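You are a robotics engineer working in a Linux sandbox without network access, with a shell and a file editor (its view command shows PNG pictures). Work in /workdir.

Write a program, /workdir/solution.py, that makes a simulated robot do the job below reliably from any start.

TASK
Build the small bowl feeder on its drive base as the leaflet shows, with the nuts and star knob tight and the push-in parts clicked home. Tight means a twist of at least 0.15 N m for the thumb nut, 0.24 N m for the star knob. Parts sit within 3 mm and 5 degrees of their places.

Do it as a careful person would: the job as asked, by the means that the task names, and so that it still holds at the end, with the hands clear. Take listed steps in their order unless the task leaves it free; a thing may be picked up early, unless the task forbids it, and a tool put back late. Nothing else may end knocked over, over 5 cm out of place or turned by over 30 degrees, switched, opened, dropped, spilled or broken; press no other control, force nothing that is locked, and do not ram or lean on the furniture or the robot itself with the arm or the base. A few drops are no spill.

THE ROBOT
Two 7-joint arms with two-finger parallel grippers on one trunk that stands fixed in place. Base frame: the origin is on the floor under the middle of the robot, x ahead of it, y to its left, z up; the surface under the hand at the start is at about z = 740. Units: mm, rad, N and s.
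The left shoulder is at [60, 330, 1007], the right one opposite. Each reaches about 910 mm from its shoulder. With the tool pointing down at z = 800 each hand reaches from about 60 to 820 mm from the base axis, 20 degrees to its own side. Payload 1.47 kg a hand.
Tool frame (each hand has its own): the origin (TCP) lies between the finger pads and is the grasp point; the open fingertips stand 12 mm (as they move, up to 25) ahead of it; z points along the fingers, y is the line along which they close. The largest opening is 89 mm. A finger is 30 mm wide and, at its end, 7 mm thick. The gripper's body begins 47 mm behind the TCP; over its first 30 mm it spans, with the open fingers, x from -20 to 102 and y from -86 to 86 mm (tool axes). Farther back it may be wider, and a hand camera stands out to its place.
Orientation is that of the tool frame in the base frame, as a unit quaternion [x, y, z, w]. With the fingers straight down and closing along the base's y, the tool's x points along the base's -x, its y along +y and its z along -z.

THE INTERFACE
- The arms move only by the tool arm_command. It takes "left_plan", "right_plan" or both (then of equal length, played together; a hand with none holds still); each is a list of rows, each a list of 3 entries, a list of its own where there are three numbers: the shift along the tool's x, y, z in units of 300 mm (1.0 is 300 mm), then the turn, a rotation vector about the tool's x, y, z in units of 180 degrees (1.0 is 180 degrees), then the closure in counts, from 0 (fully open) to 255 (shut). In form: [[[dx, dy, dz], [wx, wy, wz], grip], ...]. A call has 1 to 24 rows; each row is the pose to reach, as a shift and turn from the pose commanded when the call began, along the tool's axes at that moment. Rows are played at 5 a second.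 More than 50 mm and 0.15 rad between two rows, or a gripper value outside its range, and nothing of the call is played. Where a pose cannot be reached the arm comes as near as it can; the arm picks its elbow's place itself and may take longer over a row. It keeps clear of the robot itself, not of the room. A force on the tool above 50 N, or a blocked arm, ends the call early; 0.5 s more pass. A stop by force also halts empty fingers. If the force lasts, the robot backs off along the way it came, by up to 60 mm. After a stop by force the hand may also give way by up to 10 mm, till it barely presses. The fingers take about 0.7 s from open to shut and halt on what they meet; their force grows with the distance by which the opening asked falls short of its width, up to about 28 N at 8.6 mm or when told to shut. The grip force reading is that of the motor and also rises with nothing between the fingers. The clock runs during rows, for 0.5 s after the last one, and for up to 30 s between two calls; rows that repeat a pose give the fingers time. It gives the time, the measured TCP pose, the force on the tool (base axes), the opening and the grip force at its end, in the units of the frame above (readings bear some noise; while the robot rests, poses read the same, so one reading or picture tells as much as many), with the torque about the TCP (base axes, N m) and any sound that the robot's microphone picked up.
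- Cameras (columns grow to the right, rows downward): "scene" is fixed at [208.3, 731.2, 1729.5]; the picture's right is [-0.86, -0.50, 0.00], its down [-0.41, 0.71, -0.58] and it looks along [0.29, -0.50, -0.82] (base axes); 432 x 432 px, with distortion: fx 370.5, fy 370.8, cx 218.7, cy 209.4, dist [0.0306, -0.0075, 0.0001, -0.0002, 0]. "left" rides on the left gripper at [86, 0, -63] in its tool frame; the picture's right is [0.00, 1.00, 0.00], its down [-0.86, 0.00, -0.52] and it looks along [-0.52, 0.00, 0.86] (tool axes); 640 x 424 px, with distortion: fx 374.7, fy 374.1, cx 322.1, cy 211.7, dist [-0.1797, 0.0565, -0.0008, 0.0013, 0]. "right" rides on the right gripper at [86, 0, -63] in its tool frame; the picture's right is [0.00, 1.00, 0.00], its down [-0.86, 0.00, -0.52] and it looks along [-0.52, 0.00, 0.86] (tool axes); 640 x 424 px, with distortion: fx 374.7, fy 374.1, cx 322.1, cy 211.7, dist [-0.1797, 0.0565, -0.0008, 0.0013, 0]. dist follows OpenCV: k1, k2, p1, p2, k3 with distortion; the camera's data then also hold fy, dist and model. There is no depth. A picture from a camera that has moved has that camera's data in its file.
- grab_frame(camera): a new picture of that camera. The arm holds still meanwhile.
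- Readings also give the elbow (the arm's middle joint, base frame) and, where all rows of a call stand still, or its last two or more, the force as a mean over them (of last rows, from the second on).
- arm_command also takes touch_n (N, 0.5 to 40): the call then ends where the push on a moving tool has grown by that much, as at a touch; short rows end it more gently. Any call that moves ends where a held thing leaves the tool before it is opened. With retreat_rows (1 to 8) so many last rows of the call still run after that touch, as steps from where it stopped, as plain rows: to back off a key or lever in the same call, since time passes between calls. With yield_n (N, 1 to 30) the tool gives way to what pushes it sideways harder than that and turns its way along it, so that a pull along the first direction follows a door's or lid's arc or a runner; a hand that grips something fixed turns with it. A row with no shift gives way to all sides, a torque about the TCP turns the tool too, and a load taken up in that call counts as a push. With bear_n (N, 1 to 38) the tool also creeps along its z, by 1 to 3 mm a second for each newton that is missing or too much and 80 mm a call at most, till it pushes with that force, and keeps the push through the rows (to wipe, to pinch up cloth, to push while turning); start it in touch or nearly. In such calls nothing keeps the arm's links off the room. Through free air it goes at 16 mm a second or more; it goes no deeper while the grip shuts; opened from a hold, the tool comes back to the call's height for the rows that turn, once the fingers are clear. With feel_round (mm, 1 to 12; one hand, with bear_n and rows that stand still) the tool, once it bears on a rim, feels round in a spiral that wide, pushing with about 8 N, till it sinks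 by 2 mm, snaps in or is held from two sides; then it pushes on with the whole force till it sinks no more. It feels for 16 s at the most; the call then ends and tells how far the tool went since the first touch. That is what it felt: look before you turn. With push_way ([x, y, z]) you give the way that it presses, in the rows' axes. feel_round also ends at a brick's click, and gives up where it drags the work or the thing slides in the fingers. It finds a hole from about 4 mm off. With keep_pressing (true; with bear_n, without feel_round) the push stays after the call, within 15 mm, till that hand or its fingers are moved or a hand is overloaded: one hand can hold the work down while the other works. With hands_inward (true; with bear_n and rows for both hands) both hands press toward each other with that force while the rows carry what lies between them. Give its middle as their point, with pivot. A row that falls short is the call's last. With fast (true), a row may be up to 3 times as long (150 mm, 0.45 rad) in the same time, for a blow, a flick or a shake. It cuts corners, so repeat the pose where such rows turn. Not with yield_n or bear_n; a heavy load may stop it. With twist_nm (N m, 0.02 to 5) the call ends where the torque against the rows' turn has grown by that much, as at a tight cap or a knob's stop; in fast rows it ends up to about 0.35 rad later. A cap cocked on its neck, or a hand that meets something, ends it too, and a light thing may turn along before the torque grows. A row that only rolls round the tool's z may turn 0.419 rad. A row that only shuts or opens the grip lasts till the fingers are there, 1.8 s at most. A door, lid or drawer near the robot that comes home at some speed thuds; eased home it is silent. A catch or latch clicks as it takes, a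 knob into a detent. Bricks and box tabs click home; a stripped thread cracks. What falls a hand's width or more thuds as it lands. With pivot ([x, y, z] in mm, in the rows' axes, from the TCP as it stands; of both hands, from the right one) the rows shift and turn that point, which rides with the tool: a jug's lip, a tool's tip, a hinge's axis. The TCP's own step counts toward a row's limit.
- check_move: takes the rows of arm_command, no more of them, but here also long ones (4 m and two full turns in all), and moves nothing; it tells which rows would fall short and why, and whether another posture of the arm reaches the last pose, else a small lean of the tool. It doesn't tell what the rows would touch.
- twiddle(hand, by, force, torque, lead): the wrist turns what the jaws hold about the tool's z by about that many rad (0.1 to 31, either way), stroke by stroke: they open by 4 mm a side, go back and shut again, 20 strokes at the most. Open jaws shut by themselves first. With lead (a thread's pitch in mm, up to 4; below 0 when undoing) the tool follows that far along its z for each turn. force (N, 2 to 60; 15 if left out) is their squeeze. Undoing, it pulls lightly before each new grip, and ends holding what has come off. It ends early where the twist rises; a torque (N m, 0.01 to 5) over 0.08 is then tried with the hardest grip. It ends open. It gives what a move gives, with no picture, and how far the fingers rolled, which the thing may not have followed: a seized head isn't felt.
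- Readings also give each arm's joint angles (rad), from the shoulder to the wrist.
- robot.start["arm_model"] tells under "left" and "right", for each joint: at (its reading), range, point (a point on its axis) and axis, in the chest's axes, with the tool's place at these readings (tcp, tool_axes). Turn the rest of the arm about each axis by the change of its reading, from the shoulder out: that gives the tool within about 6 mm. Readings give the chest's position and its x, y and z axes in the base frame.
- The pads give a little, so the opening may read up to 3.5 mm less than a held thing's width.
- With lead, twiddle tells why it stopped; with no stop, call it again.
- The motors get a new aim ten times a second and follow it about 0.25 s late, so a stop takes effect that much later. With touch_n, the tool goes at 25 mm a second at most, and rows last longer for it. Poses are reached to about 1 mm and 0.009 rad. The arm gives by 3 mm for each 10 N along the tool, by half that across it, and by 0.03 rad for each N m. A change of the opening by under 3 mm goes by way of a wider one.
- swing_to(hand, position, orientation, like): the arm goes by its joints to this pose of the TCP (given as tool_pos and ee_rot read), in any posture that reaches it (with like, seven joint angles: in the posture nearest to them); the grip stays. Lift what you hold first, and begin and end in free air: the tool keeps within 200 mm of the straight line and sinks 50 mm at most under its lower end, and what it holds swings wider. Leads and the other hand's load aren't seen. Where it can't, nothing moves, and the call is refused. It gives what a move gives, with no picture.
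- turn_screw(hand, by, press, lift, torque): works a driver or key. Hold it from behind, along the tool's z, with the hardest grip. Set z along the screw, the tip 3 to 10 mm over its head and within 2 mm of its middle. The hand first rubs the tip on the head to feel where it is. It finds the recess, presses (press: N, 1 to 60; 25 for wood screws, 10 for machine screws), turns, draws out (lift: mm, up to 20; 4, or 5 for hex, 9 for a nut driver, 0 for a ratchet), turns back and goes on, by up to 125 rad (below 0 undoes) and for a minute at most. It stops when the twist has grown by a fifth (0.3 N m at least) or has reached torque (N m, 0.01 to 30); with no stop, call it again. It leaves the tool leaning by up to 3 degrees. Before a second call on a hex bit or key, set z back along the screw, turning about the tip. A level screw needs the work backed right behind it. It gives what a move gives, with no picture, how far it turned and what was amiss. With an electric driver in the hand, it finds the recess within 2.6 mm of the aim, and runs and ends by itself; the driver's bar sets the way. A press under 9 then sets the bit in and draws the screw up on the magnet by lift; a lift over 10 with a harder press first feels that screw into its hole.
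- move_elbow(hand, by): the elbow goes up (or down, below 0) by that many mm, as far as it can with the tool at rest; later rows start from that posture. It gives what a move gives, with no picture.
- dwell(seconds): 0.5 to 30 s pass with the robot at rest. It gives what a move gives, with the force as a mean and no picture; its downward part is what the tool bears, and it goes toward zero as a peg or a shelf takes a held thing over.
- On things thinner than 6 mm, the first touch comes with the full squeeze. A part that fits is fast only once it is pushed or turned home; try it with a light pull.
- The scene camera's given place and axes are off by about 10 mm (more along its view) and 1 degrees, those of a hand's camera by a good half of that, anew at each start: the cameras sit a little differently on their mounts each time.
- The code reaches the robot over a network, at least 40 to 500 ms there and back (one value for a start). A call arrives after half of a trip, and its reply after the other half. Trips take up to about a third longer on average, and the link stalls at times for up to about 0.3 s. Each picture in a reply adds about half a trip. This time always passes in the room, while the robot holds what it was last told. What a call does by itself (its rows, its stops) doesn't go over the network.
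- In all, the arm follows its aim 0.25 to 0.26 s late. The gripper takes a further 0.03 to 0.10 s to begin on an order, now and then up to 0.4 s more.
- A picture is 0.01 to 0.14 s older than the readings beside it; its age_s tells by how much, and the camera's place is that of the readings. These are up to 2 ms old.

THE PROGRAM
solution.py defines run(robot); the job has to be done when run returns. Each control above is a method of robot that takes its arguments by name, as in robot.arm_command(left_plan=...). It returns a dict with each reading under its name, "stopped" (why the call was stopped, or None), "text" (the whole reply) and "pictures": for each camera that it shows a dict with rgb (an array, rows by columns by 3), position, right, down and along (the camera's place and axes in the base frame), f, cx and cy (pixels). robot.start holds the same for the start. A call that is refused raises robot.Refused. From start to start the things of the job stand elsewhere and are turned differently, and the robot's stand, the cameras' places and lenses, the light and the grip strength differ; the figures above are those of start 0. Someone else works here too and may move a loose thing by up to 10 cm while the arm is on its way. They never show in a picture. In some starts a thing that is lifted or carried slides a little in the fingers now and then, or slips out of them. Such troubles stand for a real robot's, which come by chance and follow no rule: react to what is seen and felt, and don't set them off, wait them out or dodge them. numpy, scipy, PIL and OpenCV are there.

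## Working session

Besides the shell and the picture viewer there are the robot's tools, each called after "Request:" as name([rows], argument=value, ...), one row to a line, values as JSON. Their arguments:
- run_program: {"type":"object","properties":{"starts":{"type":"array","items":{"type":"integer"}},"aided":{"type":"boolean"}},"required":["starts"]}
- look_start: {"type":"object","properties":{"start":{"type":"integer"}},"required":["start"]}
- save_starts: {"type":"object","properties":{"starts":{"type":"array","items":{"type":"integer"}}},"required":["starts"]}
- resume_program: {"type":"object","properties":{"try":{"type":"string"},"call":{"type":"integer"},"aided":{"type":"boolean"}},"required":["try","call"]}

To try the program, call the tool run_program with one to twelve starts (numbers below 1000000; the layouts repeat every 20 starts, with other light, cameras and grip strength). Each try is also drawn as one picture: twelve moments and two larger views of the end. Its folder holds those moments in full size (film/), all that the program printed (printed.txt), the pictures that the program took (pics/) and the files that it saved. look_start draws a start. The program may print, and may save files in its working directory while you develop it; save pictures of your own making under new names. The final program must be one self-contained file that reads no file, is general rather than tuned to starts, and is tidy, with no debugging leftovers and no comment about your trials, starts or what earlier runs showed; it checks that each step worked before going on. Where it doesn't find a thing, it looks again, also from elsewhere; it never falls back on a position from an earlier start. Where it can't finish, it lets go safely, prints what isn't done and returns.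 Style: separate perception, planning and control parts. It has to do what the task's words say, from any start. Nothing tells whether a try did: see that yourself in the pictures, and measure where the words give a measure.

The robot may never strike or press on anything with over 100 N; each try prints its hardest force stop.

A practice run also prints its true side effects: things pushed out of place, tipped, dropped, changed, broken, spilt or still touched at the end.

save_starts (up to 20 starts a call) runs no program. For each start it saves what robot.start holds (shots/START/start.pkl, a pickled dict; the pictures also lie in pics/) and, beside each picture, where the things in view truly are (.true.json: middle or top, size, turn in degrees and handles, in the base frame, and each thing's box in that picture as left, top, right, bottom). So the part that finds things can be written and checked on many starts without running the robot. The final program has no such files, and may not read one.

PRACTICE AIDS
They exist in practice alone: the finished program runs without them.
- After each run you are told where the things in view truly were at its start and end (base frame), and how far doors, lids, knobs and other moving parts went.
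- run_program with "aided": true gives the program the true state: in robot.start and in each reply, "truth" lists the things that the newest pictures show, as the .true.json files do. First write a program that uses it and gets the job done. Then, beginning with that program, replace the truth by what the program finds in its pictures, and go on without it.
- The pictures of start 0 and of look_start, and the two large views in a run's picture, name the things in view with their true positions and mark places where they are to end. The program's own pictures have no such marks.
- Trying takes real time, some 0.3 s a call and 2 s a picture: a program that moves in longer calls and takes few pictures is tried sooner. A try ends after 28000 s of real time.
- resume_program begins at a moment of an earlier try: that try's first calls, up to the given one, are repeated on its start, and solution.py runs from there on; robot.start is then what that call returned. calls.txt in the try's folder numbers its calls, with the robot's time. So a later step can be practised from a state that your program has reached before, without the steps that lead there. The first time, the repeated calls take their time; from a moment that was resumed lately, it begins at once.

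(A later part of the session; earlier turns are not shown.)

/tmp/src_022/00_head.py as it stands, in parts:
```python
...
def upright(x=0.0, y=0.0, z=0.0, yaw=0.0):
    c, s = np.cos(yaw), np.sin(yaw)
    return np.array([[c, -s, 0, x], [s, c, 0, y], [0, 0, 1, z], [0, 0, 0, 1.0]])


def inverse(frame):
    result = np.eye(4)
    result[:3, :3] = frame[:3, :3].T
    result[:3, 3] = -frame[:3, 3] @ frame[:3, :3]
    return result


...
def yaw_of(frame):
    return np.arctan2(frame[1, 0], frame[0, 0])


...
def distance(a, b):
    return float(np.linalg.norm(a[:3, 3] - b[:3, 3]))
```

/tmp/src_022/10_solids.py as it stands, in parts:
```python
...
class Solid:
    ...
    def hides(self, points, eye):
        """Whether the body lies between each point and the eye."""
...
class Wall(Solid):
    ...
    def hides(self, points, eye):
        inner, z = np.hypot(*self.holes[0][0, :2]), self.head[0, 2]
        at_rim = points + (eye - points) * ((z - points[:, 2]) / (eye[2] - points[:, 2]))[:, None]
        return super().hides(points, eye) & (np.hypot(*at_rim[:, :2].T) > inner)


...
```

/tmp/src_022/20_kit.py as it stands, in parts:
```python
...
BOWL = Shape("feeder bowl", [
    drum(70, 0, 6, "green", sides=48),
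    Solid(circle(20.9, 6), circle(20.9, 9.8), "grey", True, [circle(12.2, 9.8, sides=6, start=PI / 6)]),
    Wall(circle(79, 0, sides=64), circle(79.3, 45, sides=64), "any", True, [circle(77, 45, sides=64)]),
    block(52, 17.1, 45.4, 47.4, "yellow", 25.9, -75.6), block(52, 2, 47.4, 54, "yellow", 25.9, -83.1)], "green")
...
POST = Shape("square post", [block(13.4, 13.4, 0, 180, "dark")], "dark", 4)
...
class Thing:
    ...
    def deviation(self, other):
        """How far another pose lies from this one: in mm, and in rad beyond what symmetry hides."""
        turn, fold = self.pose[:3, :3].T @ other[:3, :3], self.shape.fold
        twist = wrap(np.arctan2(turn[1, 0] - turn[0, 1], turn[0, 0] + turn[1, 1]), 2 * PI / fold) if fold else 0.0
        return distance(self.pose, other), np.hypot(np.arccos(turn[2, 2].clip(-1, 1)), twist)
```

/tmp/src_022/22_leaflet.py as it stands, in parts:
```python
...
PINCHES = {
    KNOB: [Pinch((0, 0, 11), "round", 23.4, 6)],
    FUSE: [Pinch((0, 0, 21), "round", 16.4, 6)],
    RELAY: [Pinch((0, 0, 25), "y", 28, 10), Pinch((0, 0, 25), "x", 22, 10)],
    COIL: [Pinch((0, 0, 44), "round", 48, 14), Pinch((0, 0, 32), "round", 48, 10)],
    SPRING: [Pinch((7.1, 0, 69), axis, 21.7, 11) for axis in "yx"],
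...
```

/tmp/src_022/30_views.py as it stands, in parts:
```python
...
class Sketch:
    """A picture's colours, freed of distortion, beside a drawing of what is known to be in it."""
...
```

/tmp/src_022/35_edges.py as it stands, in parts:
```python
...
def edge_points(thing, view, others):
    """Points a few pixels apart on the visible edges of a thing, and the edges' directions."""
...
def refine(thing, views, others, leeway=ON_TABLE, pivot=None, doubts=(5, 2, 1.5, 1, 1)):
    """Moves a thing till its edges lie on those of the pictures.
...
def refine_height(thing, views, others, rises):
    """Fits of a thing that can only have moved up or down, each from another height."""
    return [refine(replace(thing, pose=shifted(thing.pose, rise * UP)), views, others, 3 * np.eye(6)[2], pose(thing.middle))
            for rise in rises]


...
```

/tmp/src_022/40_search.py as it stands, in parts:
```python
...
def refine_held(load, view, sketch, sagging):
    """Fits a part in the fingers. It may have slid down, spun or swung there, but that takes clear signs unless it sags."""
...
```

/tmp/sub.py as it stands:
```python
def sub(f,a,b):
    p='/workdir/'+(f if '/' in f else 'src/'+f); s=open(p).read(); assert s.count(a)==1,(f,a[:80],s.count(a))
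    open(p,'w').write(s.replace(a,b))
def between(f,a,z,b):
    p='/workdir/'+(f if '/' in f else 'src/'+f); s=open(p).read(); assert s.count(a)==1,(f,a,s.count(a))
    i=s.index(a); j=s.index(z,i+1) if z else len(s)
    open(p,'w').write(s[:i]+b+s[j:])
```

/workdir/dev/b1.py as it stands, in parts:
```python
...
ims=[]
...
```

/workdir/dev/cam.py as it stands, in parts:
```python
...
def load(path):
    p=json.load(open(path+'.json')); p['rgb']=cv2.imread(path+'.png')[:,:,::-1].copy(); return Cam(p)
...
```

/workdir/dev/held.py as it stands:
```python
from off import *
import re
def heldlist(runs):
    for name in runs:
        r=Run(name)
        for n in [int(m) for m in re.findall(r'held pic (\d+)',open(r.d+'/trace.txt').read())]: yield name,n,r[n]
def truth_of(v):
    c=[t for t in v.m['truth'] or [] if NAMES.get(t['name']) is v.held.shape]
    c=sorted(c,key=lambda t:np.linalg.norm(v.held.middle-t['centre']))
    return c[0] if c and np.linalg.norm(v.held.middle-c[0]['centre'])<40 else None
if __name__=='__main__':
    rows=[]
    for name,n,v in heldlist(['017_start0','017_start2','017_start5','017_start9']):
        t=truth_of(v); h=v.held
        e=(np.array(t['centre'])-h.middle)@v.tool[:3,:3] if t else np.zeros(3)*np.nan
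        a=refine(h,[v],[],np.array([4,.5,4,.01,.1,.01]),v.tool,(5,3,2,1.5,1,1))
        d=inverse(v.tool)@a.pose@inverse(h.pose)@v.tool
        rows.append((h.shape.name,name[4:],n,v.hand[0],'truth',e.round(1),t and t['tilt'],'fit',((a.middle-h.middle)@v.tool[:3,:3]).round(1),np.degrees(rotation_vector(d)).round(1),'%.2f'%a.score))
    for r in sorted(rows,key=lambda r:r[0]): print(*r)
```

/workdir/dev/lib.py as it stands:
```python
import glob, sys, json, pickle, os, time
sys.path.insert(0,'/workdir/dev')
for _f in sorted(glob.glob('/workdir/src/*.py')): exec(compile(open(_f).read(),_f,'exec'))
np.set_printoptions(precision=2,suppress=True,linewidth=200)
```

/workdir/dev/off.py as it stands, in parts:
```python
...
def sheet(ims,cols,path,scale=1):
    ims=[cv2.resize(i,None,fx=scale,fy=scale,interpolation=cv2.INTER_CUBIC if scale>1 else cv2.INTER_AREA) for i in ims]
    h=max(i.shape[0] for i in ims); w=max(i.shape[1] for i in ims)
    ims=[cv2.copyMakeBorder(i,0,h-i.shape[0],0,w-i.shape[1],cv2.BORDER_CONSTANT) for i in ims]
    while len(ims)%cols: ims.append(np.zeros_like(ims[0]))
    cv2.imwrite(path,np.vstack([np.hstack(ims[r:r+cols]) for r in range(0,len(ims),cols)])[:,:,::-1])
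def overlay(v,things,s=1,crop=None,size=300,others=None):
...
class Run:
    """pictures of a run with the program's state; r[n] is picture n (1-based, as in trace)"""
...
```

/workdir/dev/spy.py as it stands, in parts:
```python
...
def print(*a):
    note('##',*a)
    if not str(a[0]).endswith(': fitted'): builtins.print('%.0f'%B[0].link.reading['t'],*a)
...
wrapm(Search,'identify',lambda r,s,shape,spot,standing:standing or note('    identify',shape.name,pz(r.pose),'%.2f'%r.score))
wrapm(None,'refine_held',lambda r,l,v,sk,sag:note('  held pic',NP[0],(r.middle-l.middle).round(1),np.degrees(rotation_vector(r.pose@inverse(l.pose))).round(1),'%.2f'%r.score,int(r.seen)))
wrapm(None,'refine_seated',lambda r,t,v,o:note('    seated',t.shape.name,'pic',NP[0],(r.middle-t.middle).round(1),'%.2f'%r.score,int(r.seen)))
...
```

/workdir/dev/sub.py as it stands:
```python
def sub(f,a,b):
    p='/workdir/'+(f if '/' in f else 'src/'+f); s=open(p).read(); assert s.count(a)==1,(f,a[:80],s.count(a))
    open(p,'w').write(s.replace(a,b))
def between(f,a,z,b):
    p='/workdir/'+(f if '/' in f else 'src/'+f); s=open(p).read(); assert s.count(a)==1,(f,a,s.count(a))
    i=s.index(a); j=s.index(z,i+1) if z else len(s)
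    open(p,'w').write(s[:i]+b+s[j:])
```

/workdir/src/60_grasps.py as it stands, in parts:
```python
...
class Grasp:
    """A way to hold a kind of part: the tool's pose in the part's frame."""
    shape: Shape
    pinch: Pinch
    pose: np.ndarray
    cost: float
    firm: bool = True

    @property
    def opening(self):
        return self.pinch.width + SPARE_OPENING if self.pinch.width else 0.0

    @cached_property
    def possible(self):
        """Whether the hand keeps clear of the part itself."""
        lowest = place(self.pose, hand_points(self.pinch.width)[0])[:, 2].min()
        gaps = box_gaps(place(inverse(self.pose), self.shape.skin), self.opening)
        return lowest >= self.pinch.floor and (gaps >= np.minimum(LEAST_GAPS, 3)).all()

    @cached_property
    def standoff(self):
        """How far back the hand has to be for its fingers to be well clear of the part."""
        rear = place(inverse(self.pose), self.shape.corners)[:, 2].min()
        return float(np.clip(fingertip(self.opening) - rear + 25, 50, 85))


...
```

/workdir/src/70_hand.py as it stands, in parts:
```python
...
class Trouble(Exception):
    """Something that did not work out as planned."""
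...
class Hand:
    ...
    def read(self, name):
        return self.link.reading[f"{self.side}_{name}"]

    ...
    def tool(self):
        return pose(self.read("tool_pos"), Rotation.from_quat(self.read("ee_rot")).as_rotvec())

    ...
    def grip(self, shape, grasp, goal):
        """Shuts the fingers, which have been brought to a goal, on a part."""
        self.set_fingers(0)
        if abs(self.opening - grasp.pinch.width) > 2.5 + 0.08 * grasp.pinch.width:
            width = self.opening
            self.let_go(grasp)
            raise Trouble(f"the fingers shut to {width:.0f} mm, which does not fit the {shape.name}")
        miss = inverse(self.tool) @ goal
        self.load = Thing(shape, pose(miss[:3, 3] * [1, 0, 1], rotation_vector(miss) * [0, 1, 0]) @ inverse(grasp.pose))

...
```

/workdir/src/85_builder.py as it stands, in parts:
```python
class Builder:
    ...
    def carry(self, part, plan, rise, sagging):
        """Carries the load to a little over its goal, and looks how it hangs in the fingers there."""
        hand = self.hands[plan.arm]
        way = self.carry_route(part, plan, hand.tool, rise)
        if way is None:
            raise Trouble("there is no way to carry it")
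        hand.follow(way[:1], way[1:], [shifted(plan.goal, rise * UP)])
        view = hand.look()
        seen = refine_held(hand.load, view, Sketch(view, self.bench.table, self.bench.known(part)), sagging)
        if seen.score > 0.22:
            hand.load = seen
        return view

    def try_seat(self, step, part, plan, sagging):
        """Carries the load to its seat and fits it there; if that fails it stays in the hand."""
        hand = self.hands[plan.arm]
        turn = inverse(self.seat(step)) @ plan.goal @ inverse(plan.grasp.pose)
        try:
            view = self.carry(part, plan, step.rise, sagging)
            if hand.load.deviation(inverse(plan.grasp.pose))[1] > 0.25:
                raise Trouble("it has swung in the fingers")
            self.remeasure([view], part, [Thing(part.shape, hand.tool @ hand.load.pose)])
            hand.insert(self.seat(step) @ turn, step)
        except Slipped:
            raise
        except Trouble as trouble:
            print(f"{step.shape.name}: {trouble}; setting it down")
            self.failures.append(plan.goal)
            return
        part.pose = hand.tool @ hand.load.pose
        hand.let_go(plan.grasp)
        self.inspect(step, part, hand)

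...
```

```bash
cd /workdir/dev; (OMP_NUM_THREADS=1 nohup python drops.py 1 0 > drops0.txt 2>&1 &) ; cd ..; echo == 38; sed -n '/pick square post/,/pick level/p' runs/022_start38/trace.txt | cut -c1-140 | awk 'NR<=12 || /##|pick|held|inspect/' | head -30;  echo == 50; grep -n "met nothing" -B22 -A12 runs/022_start50/trace.txt | cut -c1-150
```

```text
== 38
 641  1898 pick square post [ 665.  -319.5    4. ] tilt 0 yaw 0 right cost 0.1 grip 0.0 lean 0 -> 0 to [615.    0.3  12. ] tilt 0 yaw -90
 644  1906   confirm square post pic 104 [ 0.3  0.1 -0. ] 0.81
 649  1914   gripped 13.9
 652  1921   held pic 105 [-4.8  0.  -0.1] [-0.  -3.2  0.1] 0.43 513
 653  1924     feel 3 [-0.6 -0.5 33.6] F [1.0, -0.1, -0.7] w 13.9 
 657  1928     feel 3 [-0.2 -0.6 31.8] F [0.4, -0.5, -0.2] w 13.9 
 660  1932     feel 3 [-0.4  0.4 31.9] F [0.0, 0.6, 1.3] w 13.9 
 665  1937     feel 3 [ 0.  -1.3 31.8] F [0.0, -0.5, 0.5] w 13.9 
 668  1941     feel 3 [ 1.2  1.1 32.2] F [-0.8, 0.4, 0.0] w 13.9 
 672  1946     feel 3 [-1.3  0.1 31.8] F [-0.8, -0.2, 0.9] w 13.9 
 675  1949     feel 3 [ 1.6 -0.9 31.8] F [0.2, -0.3, 0.3] w 13.9 
 680  1955     feel 3 [-0.5  2.3 31.9] F [0.8, -0.8, 0.0] w 13.9 
 735  2018 ## square post: the square post did not find its seat; setting it down
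 738  2026   held pic 106 [ 4.  -0.   0.2] [0.  2.7 0.1] 0.41 514
 743  2033 pick square post [ 437.4 -303.9   -0. ] tilt 0 yaw -180 right cost 0.1 grip 0.0 lean 0 -> 0 to [615.    0.3  12. ] tilt 0 yaw 90
 754  2054   held pic 109 [0. 0. 0.] [ 0. -0.  0.] 0.47 513
 774  2082   inspect [0.4 0.3 0. ] angle 2.3  (np.True_, np.True_, np.True_) 
 774  2082 ## square post: fitted
 774  2082 pick level switch [735.7 -83.7  -0. ] tilt 0 yaw -41 right cost 1.0 grip 0.0 lean -7 -> -7 to [615.2  -0.4 170. ] tilt 0 yaw 92
== 50
307- 606  1842 pick rail pillar [ 615.  -259.5    4. ] tilt 0 yaw 0 right cost 0.0 grip 0.0 lean 0 -> 0 to [438.4 -49.7  12. ] tilt 0 yaw -120
308- 611  1853   confirm rail pillar pic 101 [ 0.2 -0.1  0. ] 0.60
309- 616  1861   gripped 15.4
310- 619  1867   held pic 102 [-13.9   2.2  14.7] [-1.5 -4.2  0.2] 0.31 477
311- 619  1867     seated rail pillar pic 102 [-0.1 -0.2  0. ] 0.50 508
312- 620  1870     feel 3 [ 0.6  0.1 22.1] F [-0.6, 0.0, -0.8] w 8.2 
313- 623  1874     feel 3 [ 0.3  0.3 18.6] F [1.2, 0.0, 0.0] w 8.2 
314- 624  1876     feel 8 [ 0.7  0.6 18.4] F [0.4, 0.2, 0.6] w 8.2 
315- 625  1878     feel 12 [ 2.1  1.8 18.1] F [-0.5, 0.6, 0.3] w 8.2 
316- 628  1882     feel 3 [-0.7  0.7 18. ] F [0.2, 0.5, 0.8] w 8.2 
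317- 629  1883     feel 8 [ 0.2  0.4 17.8] F [-0.1, 0.8, 1.1] w 8.2 
318- 630  1886     feel 12 [ 1.7  2.2 17.6] F [0.8, -0.2, -0.3] w 8.2 
319- 635  1891     feel 3 [ 0.8  0.2 16.9] F [-0.1, 0.7, 0.7] w 8.2 
320- 636  1893     feel 8 [ 1.6  0.1 17. ] F [-0.3, 0.2, -0.1] w 8.2 
321- 637  1896     feel 12 [ 2.5  1.1 16.5] F [-0.1, 0.5, 0.8] w 8.2 
322- 642  1901     feel 3 [ 1.4  1.9 16. ] F [-0.2, -0.4, -0.1] w 8.2 
323- 643  1903     feel 8 [ 2.   2.3 15.6] F [-1.1, 0.6, -0.5] w 8.2 
324- 644  1906     feel 12 [ 2.9  2.3 15.6] F [-0.3, 0.4, 0.0] w 8.2 
325- 645  1909     feel 16 [ 5.3  4.6 12.2] F [-0.7, -1.1, 1.1] w 8.2 
326- 646  1912     feel 20 [ 9.1  9.4 11. ] F [-0.3, -0.4, 0.8] w 8.2 
327- 647  1915     feel 26 [14.8 14.8  8.7] F [2.2, 7.1, 24.0] w 8.2 
328- 654  1924     feel 3 [-1.6 -0.3 -3.3] F [0.6, 0.3, 0.8] w 8.2 
329: 654  1924 ## rail pillar: the rail pillar met nothing in its seat; setting it down
330- 658  1933   held pic 103 [-26.9  -2.6  -1.8] [  1.4 -16.8   0.9] 0.22 348
331- 663  1940   set down [ 335.9 -453.4    0. ] tilt 0 yaw 150 0.06 lost
332- 663  1940   relocate rail pillar pic 105 [ 335.9 -453.4    0. ] tilt 0 yaw 150
333- 672  1959   check pillar 0.04/1264!
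334- 672  1959     identify rail pillar [ 344.5 -455.4    7.2] tilt 90 yaw -123 0.59
335- 682  1987     identify rail pillar [ 344.2 -456.     7.8] tilt 90 yaw -123 0.63
336- 682  1987   relocated rail pillar [ 344.2 -456.     7.8] tilt 90 yaw -123 pic 110 
337- 682  1987 pick rail pillar [ 344.2 -456.     7.8] tilt 90 yaw -123 right cost 10.5 grip 2.1 lean 15 -> -75 to [438.4 -49.7  12. ] tilt 0 yaw -30
338- 686  2003   confirm rail pillar pic 111 [ 0.1 -0.4 -0. ] 0.57
339- 691  2012   gripped 15.6
340- 695  2021   held pic 112 [-1.6  0.2  0.5] [-0.4 -0.3  0. ] 0.54 501
341- 695  2021     seated rail pillar pic 112 [ 0.4  0.2 -0. ] 0.73 318
```

```bash
cd /workdir; grep -n "def refine_held" -A32 src/*.py | cut -d- -f3- ; cd dev; cat > t20.py <<'E'
from off import *
r=Run('022_start38'); ims=[]
for n in (105,106,109):
    v=r[n]; others=[t for t in v.things if t.shape is not POST]
    s=refine_held(v.load,v,Sketch(v,v.m['table'],others),False)
    for t in (v.held,Thing(POST,v.tool@s.pose)): ims.append(overlay(v,[t],crop=v.held,size=330,others=[]))
sheet(ims[::2]+ims[1::2],3,'/workdir/v/a.png')
E
OMP_NUM_THREADS=1 python t20.py
```

```text
src/40_search.py:62:def refine_held(load, view, sketch, sagging):
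    """Fits a part in the fingers. It may have slid down, spun or swung there, but that takes clear signs unless it sags."""
    gripped, pivot = replace(load, pose=view.tool @ load.pose), upright(*view.tool[:3, 3], yaw_of(view.tool))

    def apart(a, b):
        return np.linalg.norm(place(a.pose, load.shape.corners) - place(b.pose, load.shape.corners), axis=1).max()

    def best_fit(starts, leeway):
        return max((with_colours(refine(start, [view], [], np.array(leeway), pivot, doubts), [sketch]) for start in starts
                    for doubts in ((12, 8, 5, 3, 2, 1.5, 1, 1), (4, 3, 2, 1.5, 1, 1))), key=lambda fit: fit.score)
    slid = max((with_colours(fit, [sketch]) for fit in refine_height(gripped, [view], [], (0, -4, -8, -13, -18))
                if fit.pose[2, 3] < gripped.pose[2, 3] + 3), default=replace(gripped, score=0.0),
               key=lambda fit: fit.score - 0.003 * apart(fit, gripped))
    spins = (-0.16, -0.08, 0.08, 0.16) if load.shape.fold and PINCHES[load.shape][0].axis == "round" else ()
    turned = best_fit([gripped, slid] + [replace(slid, pose=slid.pose @ upright(yaw=spin)) for spin in spins],
                      [3, 0.5, 3, 0.05, 0.12, 0.06] if sagging else [0.05, 0.05, 1, 0.01, 0.12, 0.06 if spins else 0.01])
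    if sagging or turned.score > slid.score + 0.08 and apart(turned, slid) > 3.5:
        seen = max(turned, slid, key=lambda fit: fit.score)
    else:
        seen = slid if apart(slid, gripped) > 2 else replace(slid, pose=gripped.pose)
    if seen.score < 0.25:
        swings = [pivot @ pose((0, 0, -6), (0, angle, 0)) @ inverse(pivot) @ gripped.pose for angle in np.linspace(-1.2, 1.2, 9)]
        swung = best_fit([replace(load, pose=swing) for swing in swings], [5, 0.3, 5, 0.01, 0.2, 0.01])
        seen = swung if swung.score > seen.score + 0.15 else seen
    return replace(seen, pose=inverse(view.tool) @ seen.pose)


def fit_colours(shape, spot, sketches, standing):
    """The best few poses round a spot by their colours: upright on the table, or else any way round."""
    dots, chance = Dots(shape), np.random.default_rng(0)
    may_shift, may_turn = ([1, 1, 0], [0, 0, shape.fold > 0]) if standing else ([1, 1, 1], [1, 1, 1])

    def posed(turns, middles):
```

View /workdir/v/a.png

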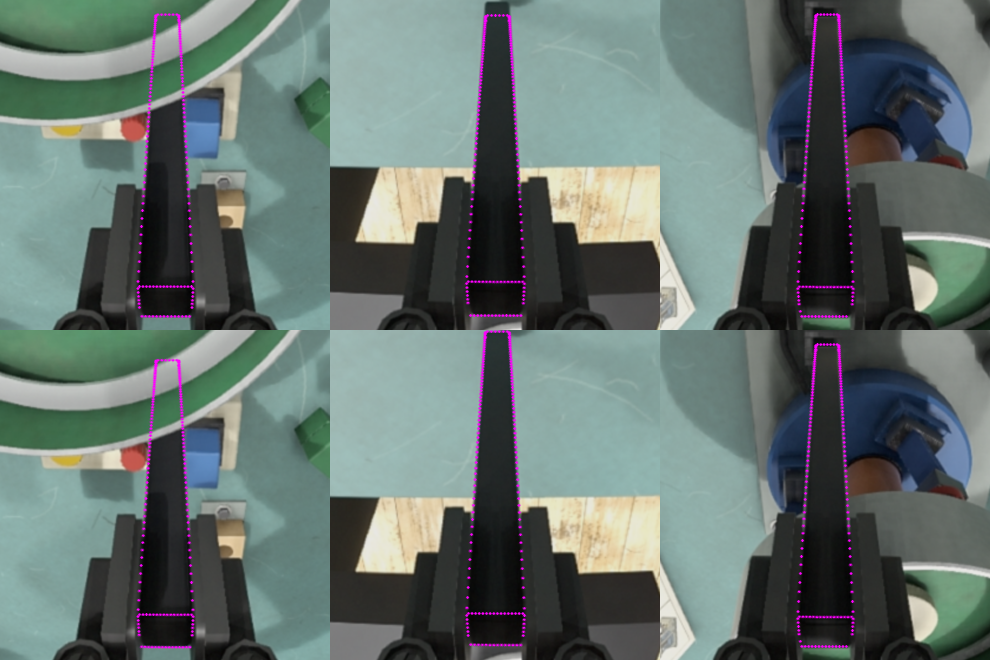

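```bash
cd /workdir; sed -n 1,61p src/40_search.py; cat dev/held2.py; cat dev/drops0.txt
```

```text
def best_views(views, thing, count=4):
    """The pictures that show most of a thing, and from nearest."""
    points = place(thing.pose, thing.shape.corners[::max(1, len(thing.shape.corners) // 24)])

    def merit(view):
        shown = view.inside(view.project(points), 4) & ~hidden(points, view.eye, view.fingers)
        return shown.mean() / np.linalg.norm(view.eye - thing.middle)
    return [view for view in sorted(views, key=merit, reverse=True)[:count] if merit(view) > 0]


def firmness(colour):
    """How surely a face shows its colour; bare metal mirrors what is round it."""
    return 0.3 if colour in ("metal", "grey") else 0.7


@cache
class Dots:
    """Dots spread over a shape's faces, with the sides from which each can be seen."""
    SIDES = Rotation.from_euler("yz", np.c_[np.arccos(np.linspace(-0.99, 0.99, 120)), 2.4 * np.arange(120)]).apply(UP)

    def __init__(self, shape):
        chance, whole = np.random.default_rng(0), Thing(shape, np.eye(4))
        corners, normals, colours = map(np.array, zip(*(
            ([ring.mean(0), ring[k - 1], ring[k]], normal, colour) for solid in shape.solids
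            for ring, normal, colour in solid.faces() if colour in COLOURS for k in range(len(ring)))))
        areas = np.linalg.norm(np.cross(corners[:, 1] - corners[:, 0], corners[:, 2] - corners[:, 0]), axis=1)
        shares = areas / [np.sqrt(areas[colours == colour].sum()) for colour in colours]
        picks = chance.choice(len(areas), 260 + int(1.5 * shape.extent), p=shares / shares.sum())
        points = np.einsum("nk,nkj->nj", chance.dirichlet([1, 1, 1], len(picks)), corners[picks])
        seen = np.array([~hidden(points, shape.centre + 2000 * side, whole) & (normals[picks] @ side > -0.2)
                         for side in self.SIDES])
        keep = seen.mean(0) > 0.03
        for hole in (hole for solid in shape.solids for hole in solid.holes if solid.closed):
            keep &= (abs(points[:, 2] - hole[0, 2]) > 0.01) | (np.linalg.norm(points - hole.mean(0), axis=1) > np.ptp(hole, axis=0)[:2].min() / 2)
        self.points, self.normals, self.seen = np.float32(points[keep]), np.float32(normals[picks[keep]]), seen[:, keep]
        self.inks = np.array([INKS.index(colour) for colour in colours[picks[keep]]])
        self.firmness = np.float32([firmness(colour) for colour in colours[picks[keep]]])
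        self.keyed, self.centre = self.points[self.inks == INKS.index(shape.key)], shape.centre

    def agreement(self, poses, sketches):
        """For each pose, the evidence that its visible dots gather, and how much of them is seen."""
        gathered, shown = np.zeros((2, len(poses)))
        for sketch in sketches:
            frames = np.float32(sketch.into @ poses)
            turns, shifts = frames[:, :3, :3], frames[:, :3, 3]
            away = np.einsum("ni,nij->nj", shifts, turns) + self.centre
            sight = np.float32(-unit(away))
            cells, visible = sketch.cells(self.points @ turns.transpose(0, 2, 1) + shifts[:, None])
            weights = (sight @ self.normals.T).clip(0) * (self.seen[(sight @ self.SIDES.T).argmax(1)] & visible)
            sharpness = min(1.0, 350 / np.linalg.norm(away, axis=1).mean()) ** 2 * 4 / len(self.points)
            gathered += sharpness * (weights * sketch.evidence(cells, self.inks, self.firmness)).sum(1)
            shown += sharpness * weights.sum(1)
        return gathered, shown


def with_colours(thing, sketches):
    """A fitted thing with a score that covers its colours as well as its edges."""
    gathered, shown = Dots(thing.shape).agreement(thing.pose[None], sketches)
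    return replace(thing, score=0.65 * thing.score + 0.35 * gathered[0] / (shown[0] + 0.25))


from held import *
rows=[]
for name,n,v in heldlist(sys.argv[1].split(',')):
    t=truth_of(v); h=v.held
    e=(np.array(t['centre'])-h.middle)@v.tool[:3,:3] if t else np.zeros(3)*np.nan
    known=[k for k in v.things if not k.lost and not (k.shape is h.shape and not k.fitted and k is min([q for q in v.things if q.shape is h.shape and not q.fitted],key=lambda q:distance(q.pose,h.pose)))]
    t0=time.time(); a=refine_held(v.load,v,Sketch(v,v.m['table'],known),h.shape is BOWL)
    d=a.pose@inverse(v.load.pose)
    rows.append((h.shape.name[-8:],name[4:],n,'true',e.round(0),t and t['tilt'],'fit',(a.middle-v.load.middle).round(1),np.degrees(rotation_vector(d)).round(0),'%.2f'%a.score))
for r in sorted(rows,key=lambda r:r[0]):
    if r[0] in('der bowl',) or np.abs(r[7]).max()>0.1 or float(r[9])<0.25: print(*r)
print(len(rows),time.time()-t0)
for k in sorted({r[0] for r in rows}): print(k,np.percentile([float(r[9]) for r in rows if r[0]==k],[0,50,100]))
```

```bash
cd /workdir; python - <<'E'
exec(open('/workdir/dev/sub.py').read())
sub('40_search.py','def refine_held(load, view, sketch, sagging):','def refine_held(load, view, table, others, sagging):')
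sub('40_search.py','''upright(*view.tool[:3, 3], yaw_of(view.tool))

    def apart''','''upright(*view.tool[:3, 3], yaw_of(view.tool))
    sketch = Sketch(view, table, others)

    def apart''')
sub('40_search.py','refine(start, [view], [], np.array(leeway), pivot, doubts)','refine(start, [view], others, np.array(leeway), pivot, doubts)')
sub('40_search.py','refine_height(gripped, [view], [], (0,','refine_height(gripped, [view], others, (0,')
sub('85_builder.py','refine_held(hand.load, view, Sketch(view, self.bench.table, self.bench.known(part)), sagging)','refine_held(hand.load, view, self.bench.table, self.bench.known(part), sagging)')
sub('dev/spy.py','lambda r,l,v,sk,sag:','lambda r,l,v,tb,o,sag:')
sub('60_grasps.py','''    @cached_property
    def possible(self):''','''    def fits(self, opening):
        """Whether fingers that have shut to an opening can be holding the part in this way."""
        return abs(opening - self.pinch.width) < 2.5 + 0.08 * self.pinch.width

    @cached_property
    def possible(self):''')
sub('70_hand.py','if abs(self.opening - grasp.pinch.width) > 2.5 + 0.08 * grasp.pinch.width:','if not grasp.fits(self.opening):')
E
python dev/build.py dev/spy.py; cat dev/lib.py | head -12; cd dev; cat > t21.py <<'E'
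from off import *
import glob
for d in sorted(glob.glob('/workdir/runs/022_*')):
    r=Run(os.path.basename(d))
    for n,m in enumerate(r.meta,1):
        if not m['load']: continue
        v=r[n]; h=v.held
        own=min([q for q in v.things if q.shape is h.shape and not q.fitted],key=lambda q:distance(q.pose,h.pose))
        known=[k for k in v.things if not k.lost and k is not own]
        a,b=len(edge_points(h,v,[])[0]),len(edge_points(h,v,known)[0])
        w=PINCHES[h.shape]
        if not any(abs(m['opening']-p.width)<1.5 for p in w): print('   width',d[-2:],n,h.shape.name,m['opening'])
        if b<0.97*a:
            s=refine_held(v.load,v,m['table'],known,h.shape is BOWL)
            print(d[-2:],n,h.shape.name,a,b,(s.middle-v.load.middle).round(1),'%.2f'%s.score,'|',[l for l in open(d+'/trace.txt') if 'held pic %d '%n in l][0][22:].strip(),flush=True)
        r.v.pop(n)
E
OMP_NUM_THREADS=1 timeout 550 python t21.py; cat drops0.txt
```

```text
2241 lines
import glob, sys, json, pickle, os, time
sys.path.insert(0,'/workdir/dev')
for _f in sorted(glob.glob('/workdir/src/*.py')): exec(compile(open(_f).read(),_f,'exec'))
np.set_printoptions(precision=2,suppress=True,linewidth=200)
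38 87 rail pillar 203 118 [-0. -0.  0.] 0.35 | 87 [-0. -0.  0.] [-0.  0. -0.] 0.25 611
38 105 square post 172 163 [-4.7  0.  -0.1] 0.43 | 105 [-4.8  0.  -0.1] [-0.  -3.2  0.1] 0.43 513
   width 40 31 magnet coil 45.4
   width 41 31 magnet coil 45.3
41 68 rail pillar 234 180 [-0.  0.  0.] 0.29 | 68 [-0.  0.  0.] [ 0. -0.  0.] 0.26 667
41 91 square post 244 236 [-0. -0.  0.] 0.39 | 91 [-0. -0.  0.] [0. 0. 0.] 0.38 728
   width 42 34 magnet coil 45.1
   width 42 87 centre cone 49.9
42 98 rail pillar 236 154 [-0. -0.  0.] 0.24 | 98 [-0.  0.  0.] [-0. -0.  0.] 0.19 688
   width 43 65 centre cone 49.9
   width 44 31 magnet coil 45.1
44 112 rail pillar 228 221 [-0. -0.  0.] 0.27 | 112 [-0.  0.  0.] [ 0.  0. -0.] 0.26 657
   width 46 35 magnet coil 45.7
   width 46 65 centre cone 49.7
47 78 rail pillar 232 161 [-0. -0.  0.] 0.32 | 78 [-0. -0.  0.] [0. 0. 0.] 0.26 671
48 71 rail pillar 245 171 [0. 0. 0.] 0.31 | 71 [0. 0. 0.] [ 0. -0. -0.] 0.25 708
50 97 rail pillar 220 210 [-0.  0.  0.] 0.26 | 97 [-0.  0.  0.] [-0. -0.  0.] 0.26 615
   width 50 102 rail pillar 8.2
   width 50 103 rail pillar 8.2
53 68 rail pillar 207 148 [0. 0. 0.] 0.33 | 68 [0. 0. 0.] [-0.  0.  0.] 0.31 604
022_start37 relay          [ 876. -365.] tilt 90 d 811 gap 123: ['NONE'] 2s
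```

```bash
cd /workdir; sed -n 1,75p src/35_edges.py; cd dev; cat > t20.py <<'E'
from off import *
r=Run('022_start38'); v=r[105]; others=[t for t in v.things if t.shape is not POST]
sheet([overlay(v,[v.held]+[t for t in others if t.shape is BOWL],s=1.5,others=others)],1,'/workdir/v/a.png')
E
OMP_NUM_THREADS=1 python t20.py
```

```text
def hidden(points, eye, thing):
    """Which of the points a thing hides from the eye."""
    sight, middle = unit(points - eye), thing.middle - eye
    near = np.linalg.norm(np.cross(sight, middle), axis=1) < thing.shape.extent + 1
    result = np.zeros(len(points), bool)
    if near.any():
        into = inverse(thing.pose)
        points, eye = place(into, points[near]), place(into, eye)
        result[near] = np.any([solid.hides(points, eye) for solid in thing.shape.solids], 0)
    return result


def edge_points(thing, view, others):
    """Points a few pixels apart on the visible edges of a thing, and the edges' directions."""
    edges = thing.shape.edges
    sight = place(inverse(thing.pose), view.eye) - edges[:, :3]
    edges = edges[(edges[:, 6:9] * sight).sum(1) * (edges[:, 9:] * sight).sum(1) <= 0]
    starts, ends = place(thing.pose, edges[:, :3]), place(thing.pose, edges[:, 3:6])
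    lengths = np.linalg.norm(view.project(starts) - view.project(ends), axis=1)
    counts = np.clip(np.round(lengths / 3), 1, 60).astype(int)
    which = np.repeat(np.arange(len(edges)), counts)
    part = (np.arange(len(which)) + 0.5 - (np.cumsum(counts) - counts)[which]) / counts[which]
    points = starts[which] + part[:, None] * (ends - starts)[which]
    keep = view.inside(view.project(points), 6)
    for cover in [thing, view.fingers, *others]:
        keep[keep] = ~hidden(points[keep], view.eye, cover)
    return points[keep], unit(ends - starts)[which[keep]], np.minimum(lengths / counts / 3, 1)[which[keep]]


def contrast_across(view, pixels, across, steps):
    """The picture's contrast across each expected edge, at so many pixels from it."""
    lines, along = pixels[:, None] + steps[:, None] * across[:, None], across[:, ::-1] * [1, -1]
    change = sum(side * cv2.remap(view.rgb, (lines + (0.5 * side * across + k * along)[:, None]).astype(np.float32),
                                  None, cv2.INTER_CUBIC, borderMode=cv2.BORDER_REPLICATE)
                 for side in (-1, 1) for k in (-1, 0, 1))
    return np.linalg.norm(change, axis=2) / 3


def common_shift(view, pixels, across, lengths, reach):
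    """The shift in the picture that puts most of the expected edges on real ones."""
    contrast = contrast_across(view, pixels, across, np.arange(-3 * reach, 3 * reach + 1) / 2)
    shifts = np.mgrid[-reach:reach + 1, -reach:reach + 1].reshape(2, -1).T
    hits = np.take_along_axis(contrast / (contrast + 25), np.round(2 * across @ shifts.T + 3 * reach).astype(int), 1)
    return shifts[(lengths @ hits * (1 - 0.05 * (shifts ** 2).sum(1) / reach ** 2)).argmax()]


def seek_edges(view, pixels, across, doubt):
    """How far off the picture's edges lie, across the expected ones, and how clear they are."""
    steps = np.arange(-1, 1.001, 1 / 12) * (max(2.0, 2.2 * doubt) + 0.5)
    contrast = contrast_across(view, pixels, across, steps)
    before, peak, after = contrast[:, :-2], contrast[:, 1:-1], contrast[:, 2:]
    merit = ((peak >= before) & (peak > after)) * peak / (peak + 30) * np.exp(-0.5 * (steps[1:-1] / doubt) ** 2)
    best = np.arange(len(pixels)), merit.argmax(1)
    fine = np.clip(0.5 * (before - after)[best] / np.minimum((before - 2 * peak + after)[best], -1e-6), -1, 1)
    clarity = np.where(merit[best] > 0, peak[best] ** 2 / (peak[best] ** 2 + 15.0 ** 2), 0)
    return steps[1:-1][best[1]] + fine * (steps[1] - steps[0]), clarity


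@dataclass
class EdgeMatch:
    """A thing's edges as measured in one picture."""
    view: View
    points: np.ndarray
    slopes: np.ndarray      # pixels across the edge for each mm that its point moves
    misses: np.ndarray
    clarity: np.ndarray
    lengths: np.ndarray     # the share of edge that each point stands for

    @property
    def hits(self):
        return self.clarity * np.exp(-(self.misses / 1.2) ** 2)

    def influence(self, frame):
        """How the edges shift with a shift along, and a turn about, the axes of a frame."""
        return np.c_[self.slopes @ frame[:3, :3], np.cross(self.points - frame[:3, 3], self.slopes) @ frame[:3, :3]]
```

View /workdir/v/a.png

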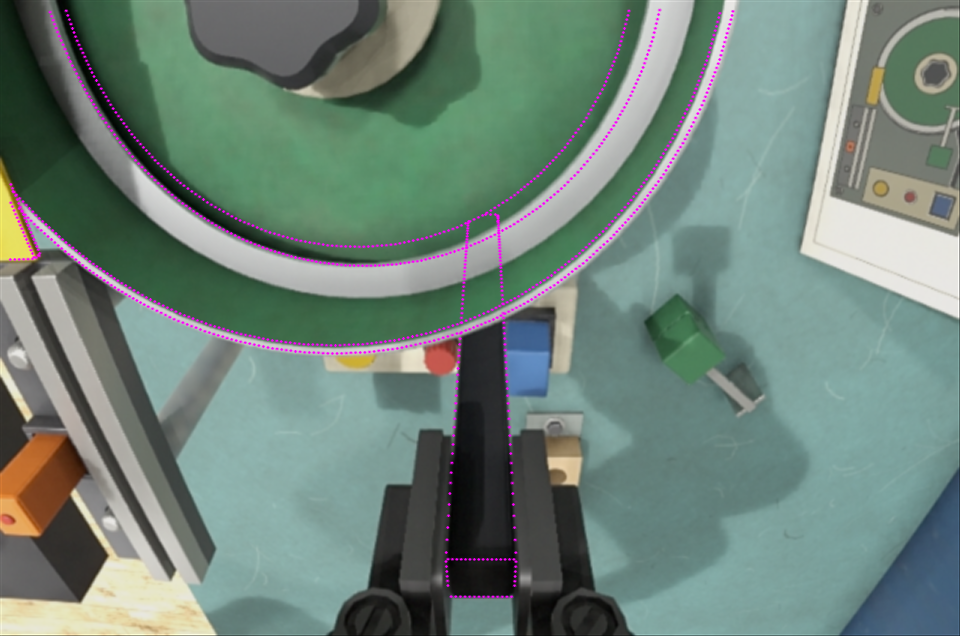

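```bash
cd /workdir; cat src/10_solids.py; sed -n 1,50p src/20_kit.py
```

```text
# ======================================================================================
# Shapes
# ======================================================================================

def circle(radius, z, x=0.0, y=0.0, sides=24, start=0.0):
    angle = start + np.arange(sides) * 2 * PI / sides
    return np.c_[x + radius * np.cos(angle), y + radius * np.sin(angle), np.full(sides, z)]


def oblong(length, width, z, x=0.0, y=0.0):
    return np.array([[1, 1, 0], [-1, 1, 0], [-1, -1, 0], [1, -1, 0]]) * [length / 2, width / 2, 0] + [x, y, z]


class Solid:
    """A convex body between two level outlines, with the rims of any holes in its ends."""
    closed = True

    def __init__(self, foot, head, colour, smooth=False, holes=()):
        self.foot, self.head, self.colour, self.smooth, self.holes = foot, head, colour, smooth, holes
        sides = unit(np.cross(np.roll(foot, -1, 0) - foot, head - foot))
        self.normals = np.vstack([sides, UP, -UP])
        self.offsets = (self.normals * np.vstack([foot, head[:1], foot[:1]])).sum(1)

    def moved(self, frame):
        return Solid(place(frame, self.foot), place(frame, self.head), self.colour, self.smooth,
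                     [place(frame, hole) for hole in self.holes])

    def edges(self):
        """Rows of: start, end, and the normals of the two faces where only an outline shows."""
        rows = [np.c_[ring, np.roll(ring, -1, 0), np.zeros((len(ring), 6))]
                for ring in (self.foot, self.head, *self.holes)]
        sides = self.normals[:-2] * self.smooth
        return np.vstack(rows + [np.c_[self.foot, self.head, sides, np.roll(sides, 1, 0)]])

    def faces(self):
        """For each face: its corners, its outward normal and its colour."""
        sides = np.stack([self.foot, np.roll(self.foot, -1, 0), np.roll(self.head, -1, 0), self.head], 1)
        if not self.closed:
            return [(side, way * normal, self.colour) for side, normal in zip(sides, self.normals) for way in (1, -1)]
        return ([(face, normal, self.colour) for face, normal in zip([*sides, self.head, self.foot], self.normals)]
                + [(hole, UP if hole[0, 2] > self.foot[0, 2] else -UP, "hole") for hole in self.holes])

    def hides(self, points, eye):
        """Whether the body lies between each point and the eye."""
        outside = points @ self.normals.T - self.offsets + 0.25
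        growth = (eye - points) @ self.normals.T
        crossing = -outside / np.where(np.abs(growth) < 1e-9, 1e-9, growth)
        enters = np.where(growth < 0, crossing, 0).max(1)
        leaves = np.where(growth >= 0, crossing, 1).min(1)
        return enters < leaves

    def skin(self, spacing):
        """Points spread over the sides and the top."""
        def steps(a, b):
            return int(np.linalg.norm(a - b, axis=-1).max() / spacing) + 2
        rings = np.stack([self.foot, self.head])
        after = np.roll(rings, -1, 1)
        foot, head = np.hstack(np.linspace(rings, after, steps(rings, after) - 1, endpoint=False))
        inner = np.broadcast_to(head.mean(0), head.shape) if self.closed else head
        points = np.vstack([*np.linspace(foot, head, steps(foot, head)), *np.linspace(head, inner, steps(head, inner))])
        return points[np.unique(np.round(points / (0.7 * spacing)), axis=0, return_index=True)[1]]


class Wall(Solid):
    """The thin side of an open vessel, seen from above."""
    closed = False

    def hides(self, points, eye):
        inner, z = np.hypot(*self.holes[0][0, :2]), self.head[0, 2]
        at_rim = points + (eye - points) * ((z - points[:, 2]) / (eye[2] - points[:, 2]))[:, None]
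        return super().hides(points, eye) & (np.hypot(*at_rim[:, :2].T) > inner)


class Lobed(Solid):
    """A body with a wavy outline, which hides what its round core hides."""

    @cached_property
    def core(self):
        (r0, z0), (r1, z1) = ((np.hypot(*ring[:, :2].T).min(), ring[0, 2]) for ring in (self.foot, self.head))
        return drum(r0, z0, z1, self.colour, top=r1)

    def hides(self, points, eye):
        return self.core.hides(points, eye)


def block(length, width, z0, z1, colour, x=0.0, y=0.0, holes=()):
    return Solid(oblong(length, width, z0, x, y), oblong(length, width, z1, x, y), colour, holes=holes)


def drum(radius, z0, z1, colour, x=0.0, y=0.0, top=None, bore=None, foot_bore=None, sides=24):
    holes = [circle(size, z, x, y, sides) for size, z in ((bore, z1), (foot_bore, z0)) if size]
    return Solid(circle(radius, z0, x, y, sides), circle(top or radius, z1, x, y, sides), colour, True, holes)


def socket(length, width, wall, z0, z1, colour, x=0.0, y=0.0):
    """Four walls round a pocket of the given size."""
    return block(length + 2 * wall, width + 2 * wall, z0, z1, colour, x, y, [oblong(length, width, z1, x, y)])


def thrice(*solids):
    return [solid.moved(upright(yaw=k * 2 * PI / 3)) for k in range(3) for solid in solids]


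@dataclass(eq=False)
class Shape:
    """A kind of thing. Its frame has the origin under its axis, on the face that it stands on."""
    name: str
    solids: list
    key: str                # the colour by which it is first noticed
    fold: int = 1           # how many turns about z look the same; 0 for a round thing
    plain: bool = True      # whether its faces have only the colours given

    def __post_init__(self):
        self.edges = np.vstack([solid.edges() for solid in self.solids])
        self.corners = np.vstack([ring for solid in self.solids for ring in (solid.foot, solid.head)])
        self.radius = np.hypot(*self.corners[:, :2].T).max()
        self.height = self.corners[:, 2].max()
        self.centre = (self.corners.min(0) + self.corners.max(0)) / 2
        self.extent = np.linalg.norm(self.corners - self.centre, axis=1).max()

    @cached_property
    def skin(self):
        return np.vstack([solid.skin(3.0 if self.radius < 100 else 5.0) for solid in self.solids])

    @cached_property
    def faces(self):
        """All faces' corners in one array, where each face begins in it, their normals and colours."""
        rings, normals, colours = zip(*(face for solid in self.solids for face in solid.faces()))
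        return np.vstack(rings), np.cumsum([0, *map(len, rings)]), np.array(normals), colours


def lobes(radius, depth, z):
    ring = circle(1.0, z, sides=36)
    ring[:, :2] *= (radius + depth * np.cos(np.arange(36) * PI / 3))[:, None]
    return ring


BASE = Shape("drive base", [
    block(198.3, 293.5, 0, 11.8, "grey", -10.2, -57.4),
    drum(78, 11.8, 37.1, "blue", sides=64), drum(78, 37.1, 40.2, "blue", top=75, sides=64),
    *thrice(socket(23.05, 35.05, 3.7, 40.2, 52.9, "blue", 52)),
    drum(10.9, 40.2, 112.5, "metal"), drum(10.9, 112.5, 114.5, "metal", top=8.7),
    block(139.4, 55.5, 11.8, 44.6, "cream", 14, -170),
    drum(2.9, 44.6, 58, "metal", -32, -170),
    drum(9.7, 44.6, 57, "dark", 13, -170, bore=6.3),
    socket(22.8, 28.8, 2.75, 44.6, 53.5, "dark", 58, -170),
    socket(14.75, 14.75, 3.75, 11.8, 43.9, "metal", 35, -105),
    *[drum(12.1, 11.8, 31.9, "metal", -91.6, y, bore=9.25) for y in (-85, -155)]], "blue")
RACK = Shape("rack", [block(36, 199, 0, 2, "grey"), block(35.7, 159.8, 2, 26.3, "wood")], "wood", 2)
LEAFLET = Shape("leaflet", [Solid(oblong(195, 420, 0), oblong(3, 420, 257, 51), "cream")], "cream", plain=False)

KNOB = Shape("speed knob", [drum(11.7, 0, 15.8, "yellow", foot_bore=3.7), drum(11.7, 15.8, 17, "yellow", top=10.8)], "yellow", 0)
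FUSE = Shape("fuse", [drum(5.9, 0, 13.3, "metal"), drum(8.35, 13.3, 27, "red", top=7.6)], "red", 0)
```

```bash
cd /workdir; python - <<'E'
exec(open('/workdir/dev/sub.py').read())
sub('10_solids.py','''        return super().hides(points, eye) & (np.hypot(*at_rim[:, :2].T) > inner)''','''        looks_in = (np.hypot(*at_rim[:, :2].T) <= inner) & (np.hypot(*points[:, :2].T) < inner + 3)
        return super().hides(points, eye) & ~looks_in''')
sub('85_builder.py','''            if hand.load.deviation(inverse(plan.grasp.pose))[1] > 0.25:
                raise Trouble("it has swung in the fingers")''','''            if hand.load.deviation(inverse(plan.grasp.pose))[1] > 0.25 or not plan.grasp.fits(hand.opening):
                raise Trouble("it has shifted in the fingers")''')
E
python dev/build.py dev/spy.py; cd dev; sed -i 's/if not any(abs/if False and not any(abs/' t21.py; OMP_NUM_THREADS=1 timeout 550 python t21.py; cat drops0.txt
```

```text
2242 lines
38 87 rail pillar 203 118 [-0. -0.  0.] 0.35 | 87 [-0. -0.  0.] [-0.  0. -0.] 0.25 611
38 105 square post 172 100 [-5.2 -0.  -0.2] 0.56 | 105 [-4.8  0.  -0.1] [-0.  -3.2  0.1] 0.43 513
40 73 rail pillar 233 181 [-0. -0.  0.] 0.29 | 73 [-0. -0.  0.] [ 0. -0.  0.] 0.26 662
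40 91 square post 180 116 [-5.   0.2 -0.1] 0.52 | 91 [ 0. -0.  0.] [-0. -0. -0.] 0.34 537
41 68 rail pillar 234 180 [-0.  0.  0.] 0.29 | 68 [-0.  0.  0.] [ 0. -0.  0.] 0.26 667
41 91 square post 244 157 [-0. -0.  0.] 0.50 | 91 [-0. -0.  0.] [0. 0. 0.] 0.38 728
42 98 rail pillar 236 154 [-0. -0.  0.] 0.24 | 98 [-0.  0.  0.] [-0. -0.  0.] 0.19 688
43 72 rail pillar 237 181 [0. 0. 0.] 0.26 | 72 [ 0. -0.  0.] [ 0.  0. -0.] 0.23 677
43 95 square post 173 116 [-0.  0.  0.] 0.46 | 95 [-0. -0.  0.] [-0. -0. -0.] 0.37 517
44 112 rail pillar 228 173 [-0. -0.  0.] 0.31 | 112 [-0.  0.  0.] [ 0.  0. -0.] 0.26 657
46 72 rail pillar 234 178 [-0. -0.  0.] 0.31 | 72 [-0. -0.  0.] [0. 0. 0.] 0.27 685
47 78 rail pillar 232 161 [-0. -0.  0.] 0.32 | 78 [-0. -0.  0.] [0. 0. 0.] 0.26 671
48 71 rail pillar 245 171 [0. 0. 0.] 0.31 | 71 [0. 0. 0.] [ 0. -0. -0.] 0.25 708
50 97 rail pillar 220 188 [-0.  0.  0.] 0.28 | 97 [-0.  0.  0.] [-0. -0.  0.] 0.26 615
50 125 square post 178 112 [-5.2  0.1  0. ] 0.52 | 125 [-0.  0.  0.] [ 0.  0. -0.] 0.35 532
53 68 rail pillar 207 148 [0. 0. 0.] 0.33 | 68 [0. 0. 0.] [-0.  0.  0.] 0.31 604
53 88 square post 185 121 [-0. -0.  0.] 0.53 | 88 [-0.  0.  0.] [-0.  0. -0.] 0.41 552
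022_start37 relay          [ 876. -365.] tilt 90 d 811 gap 123: ['NONE'] 2s
```

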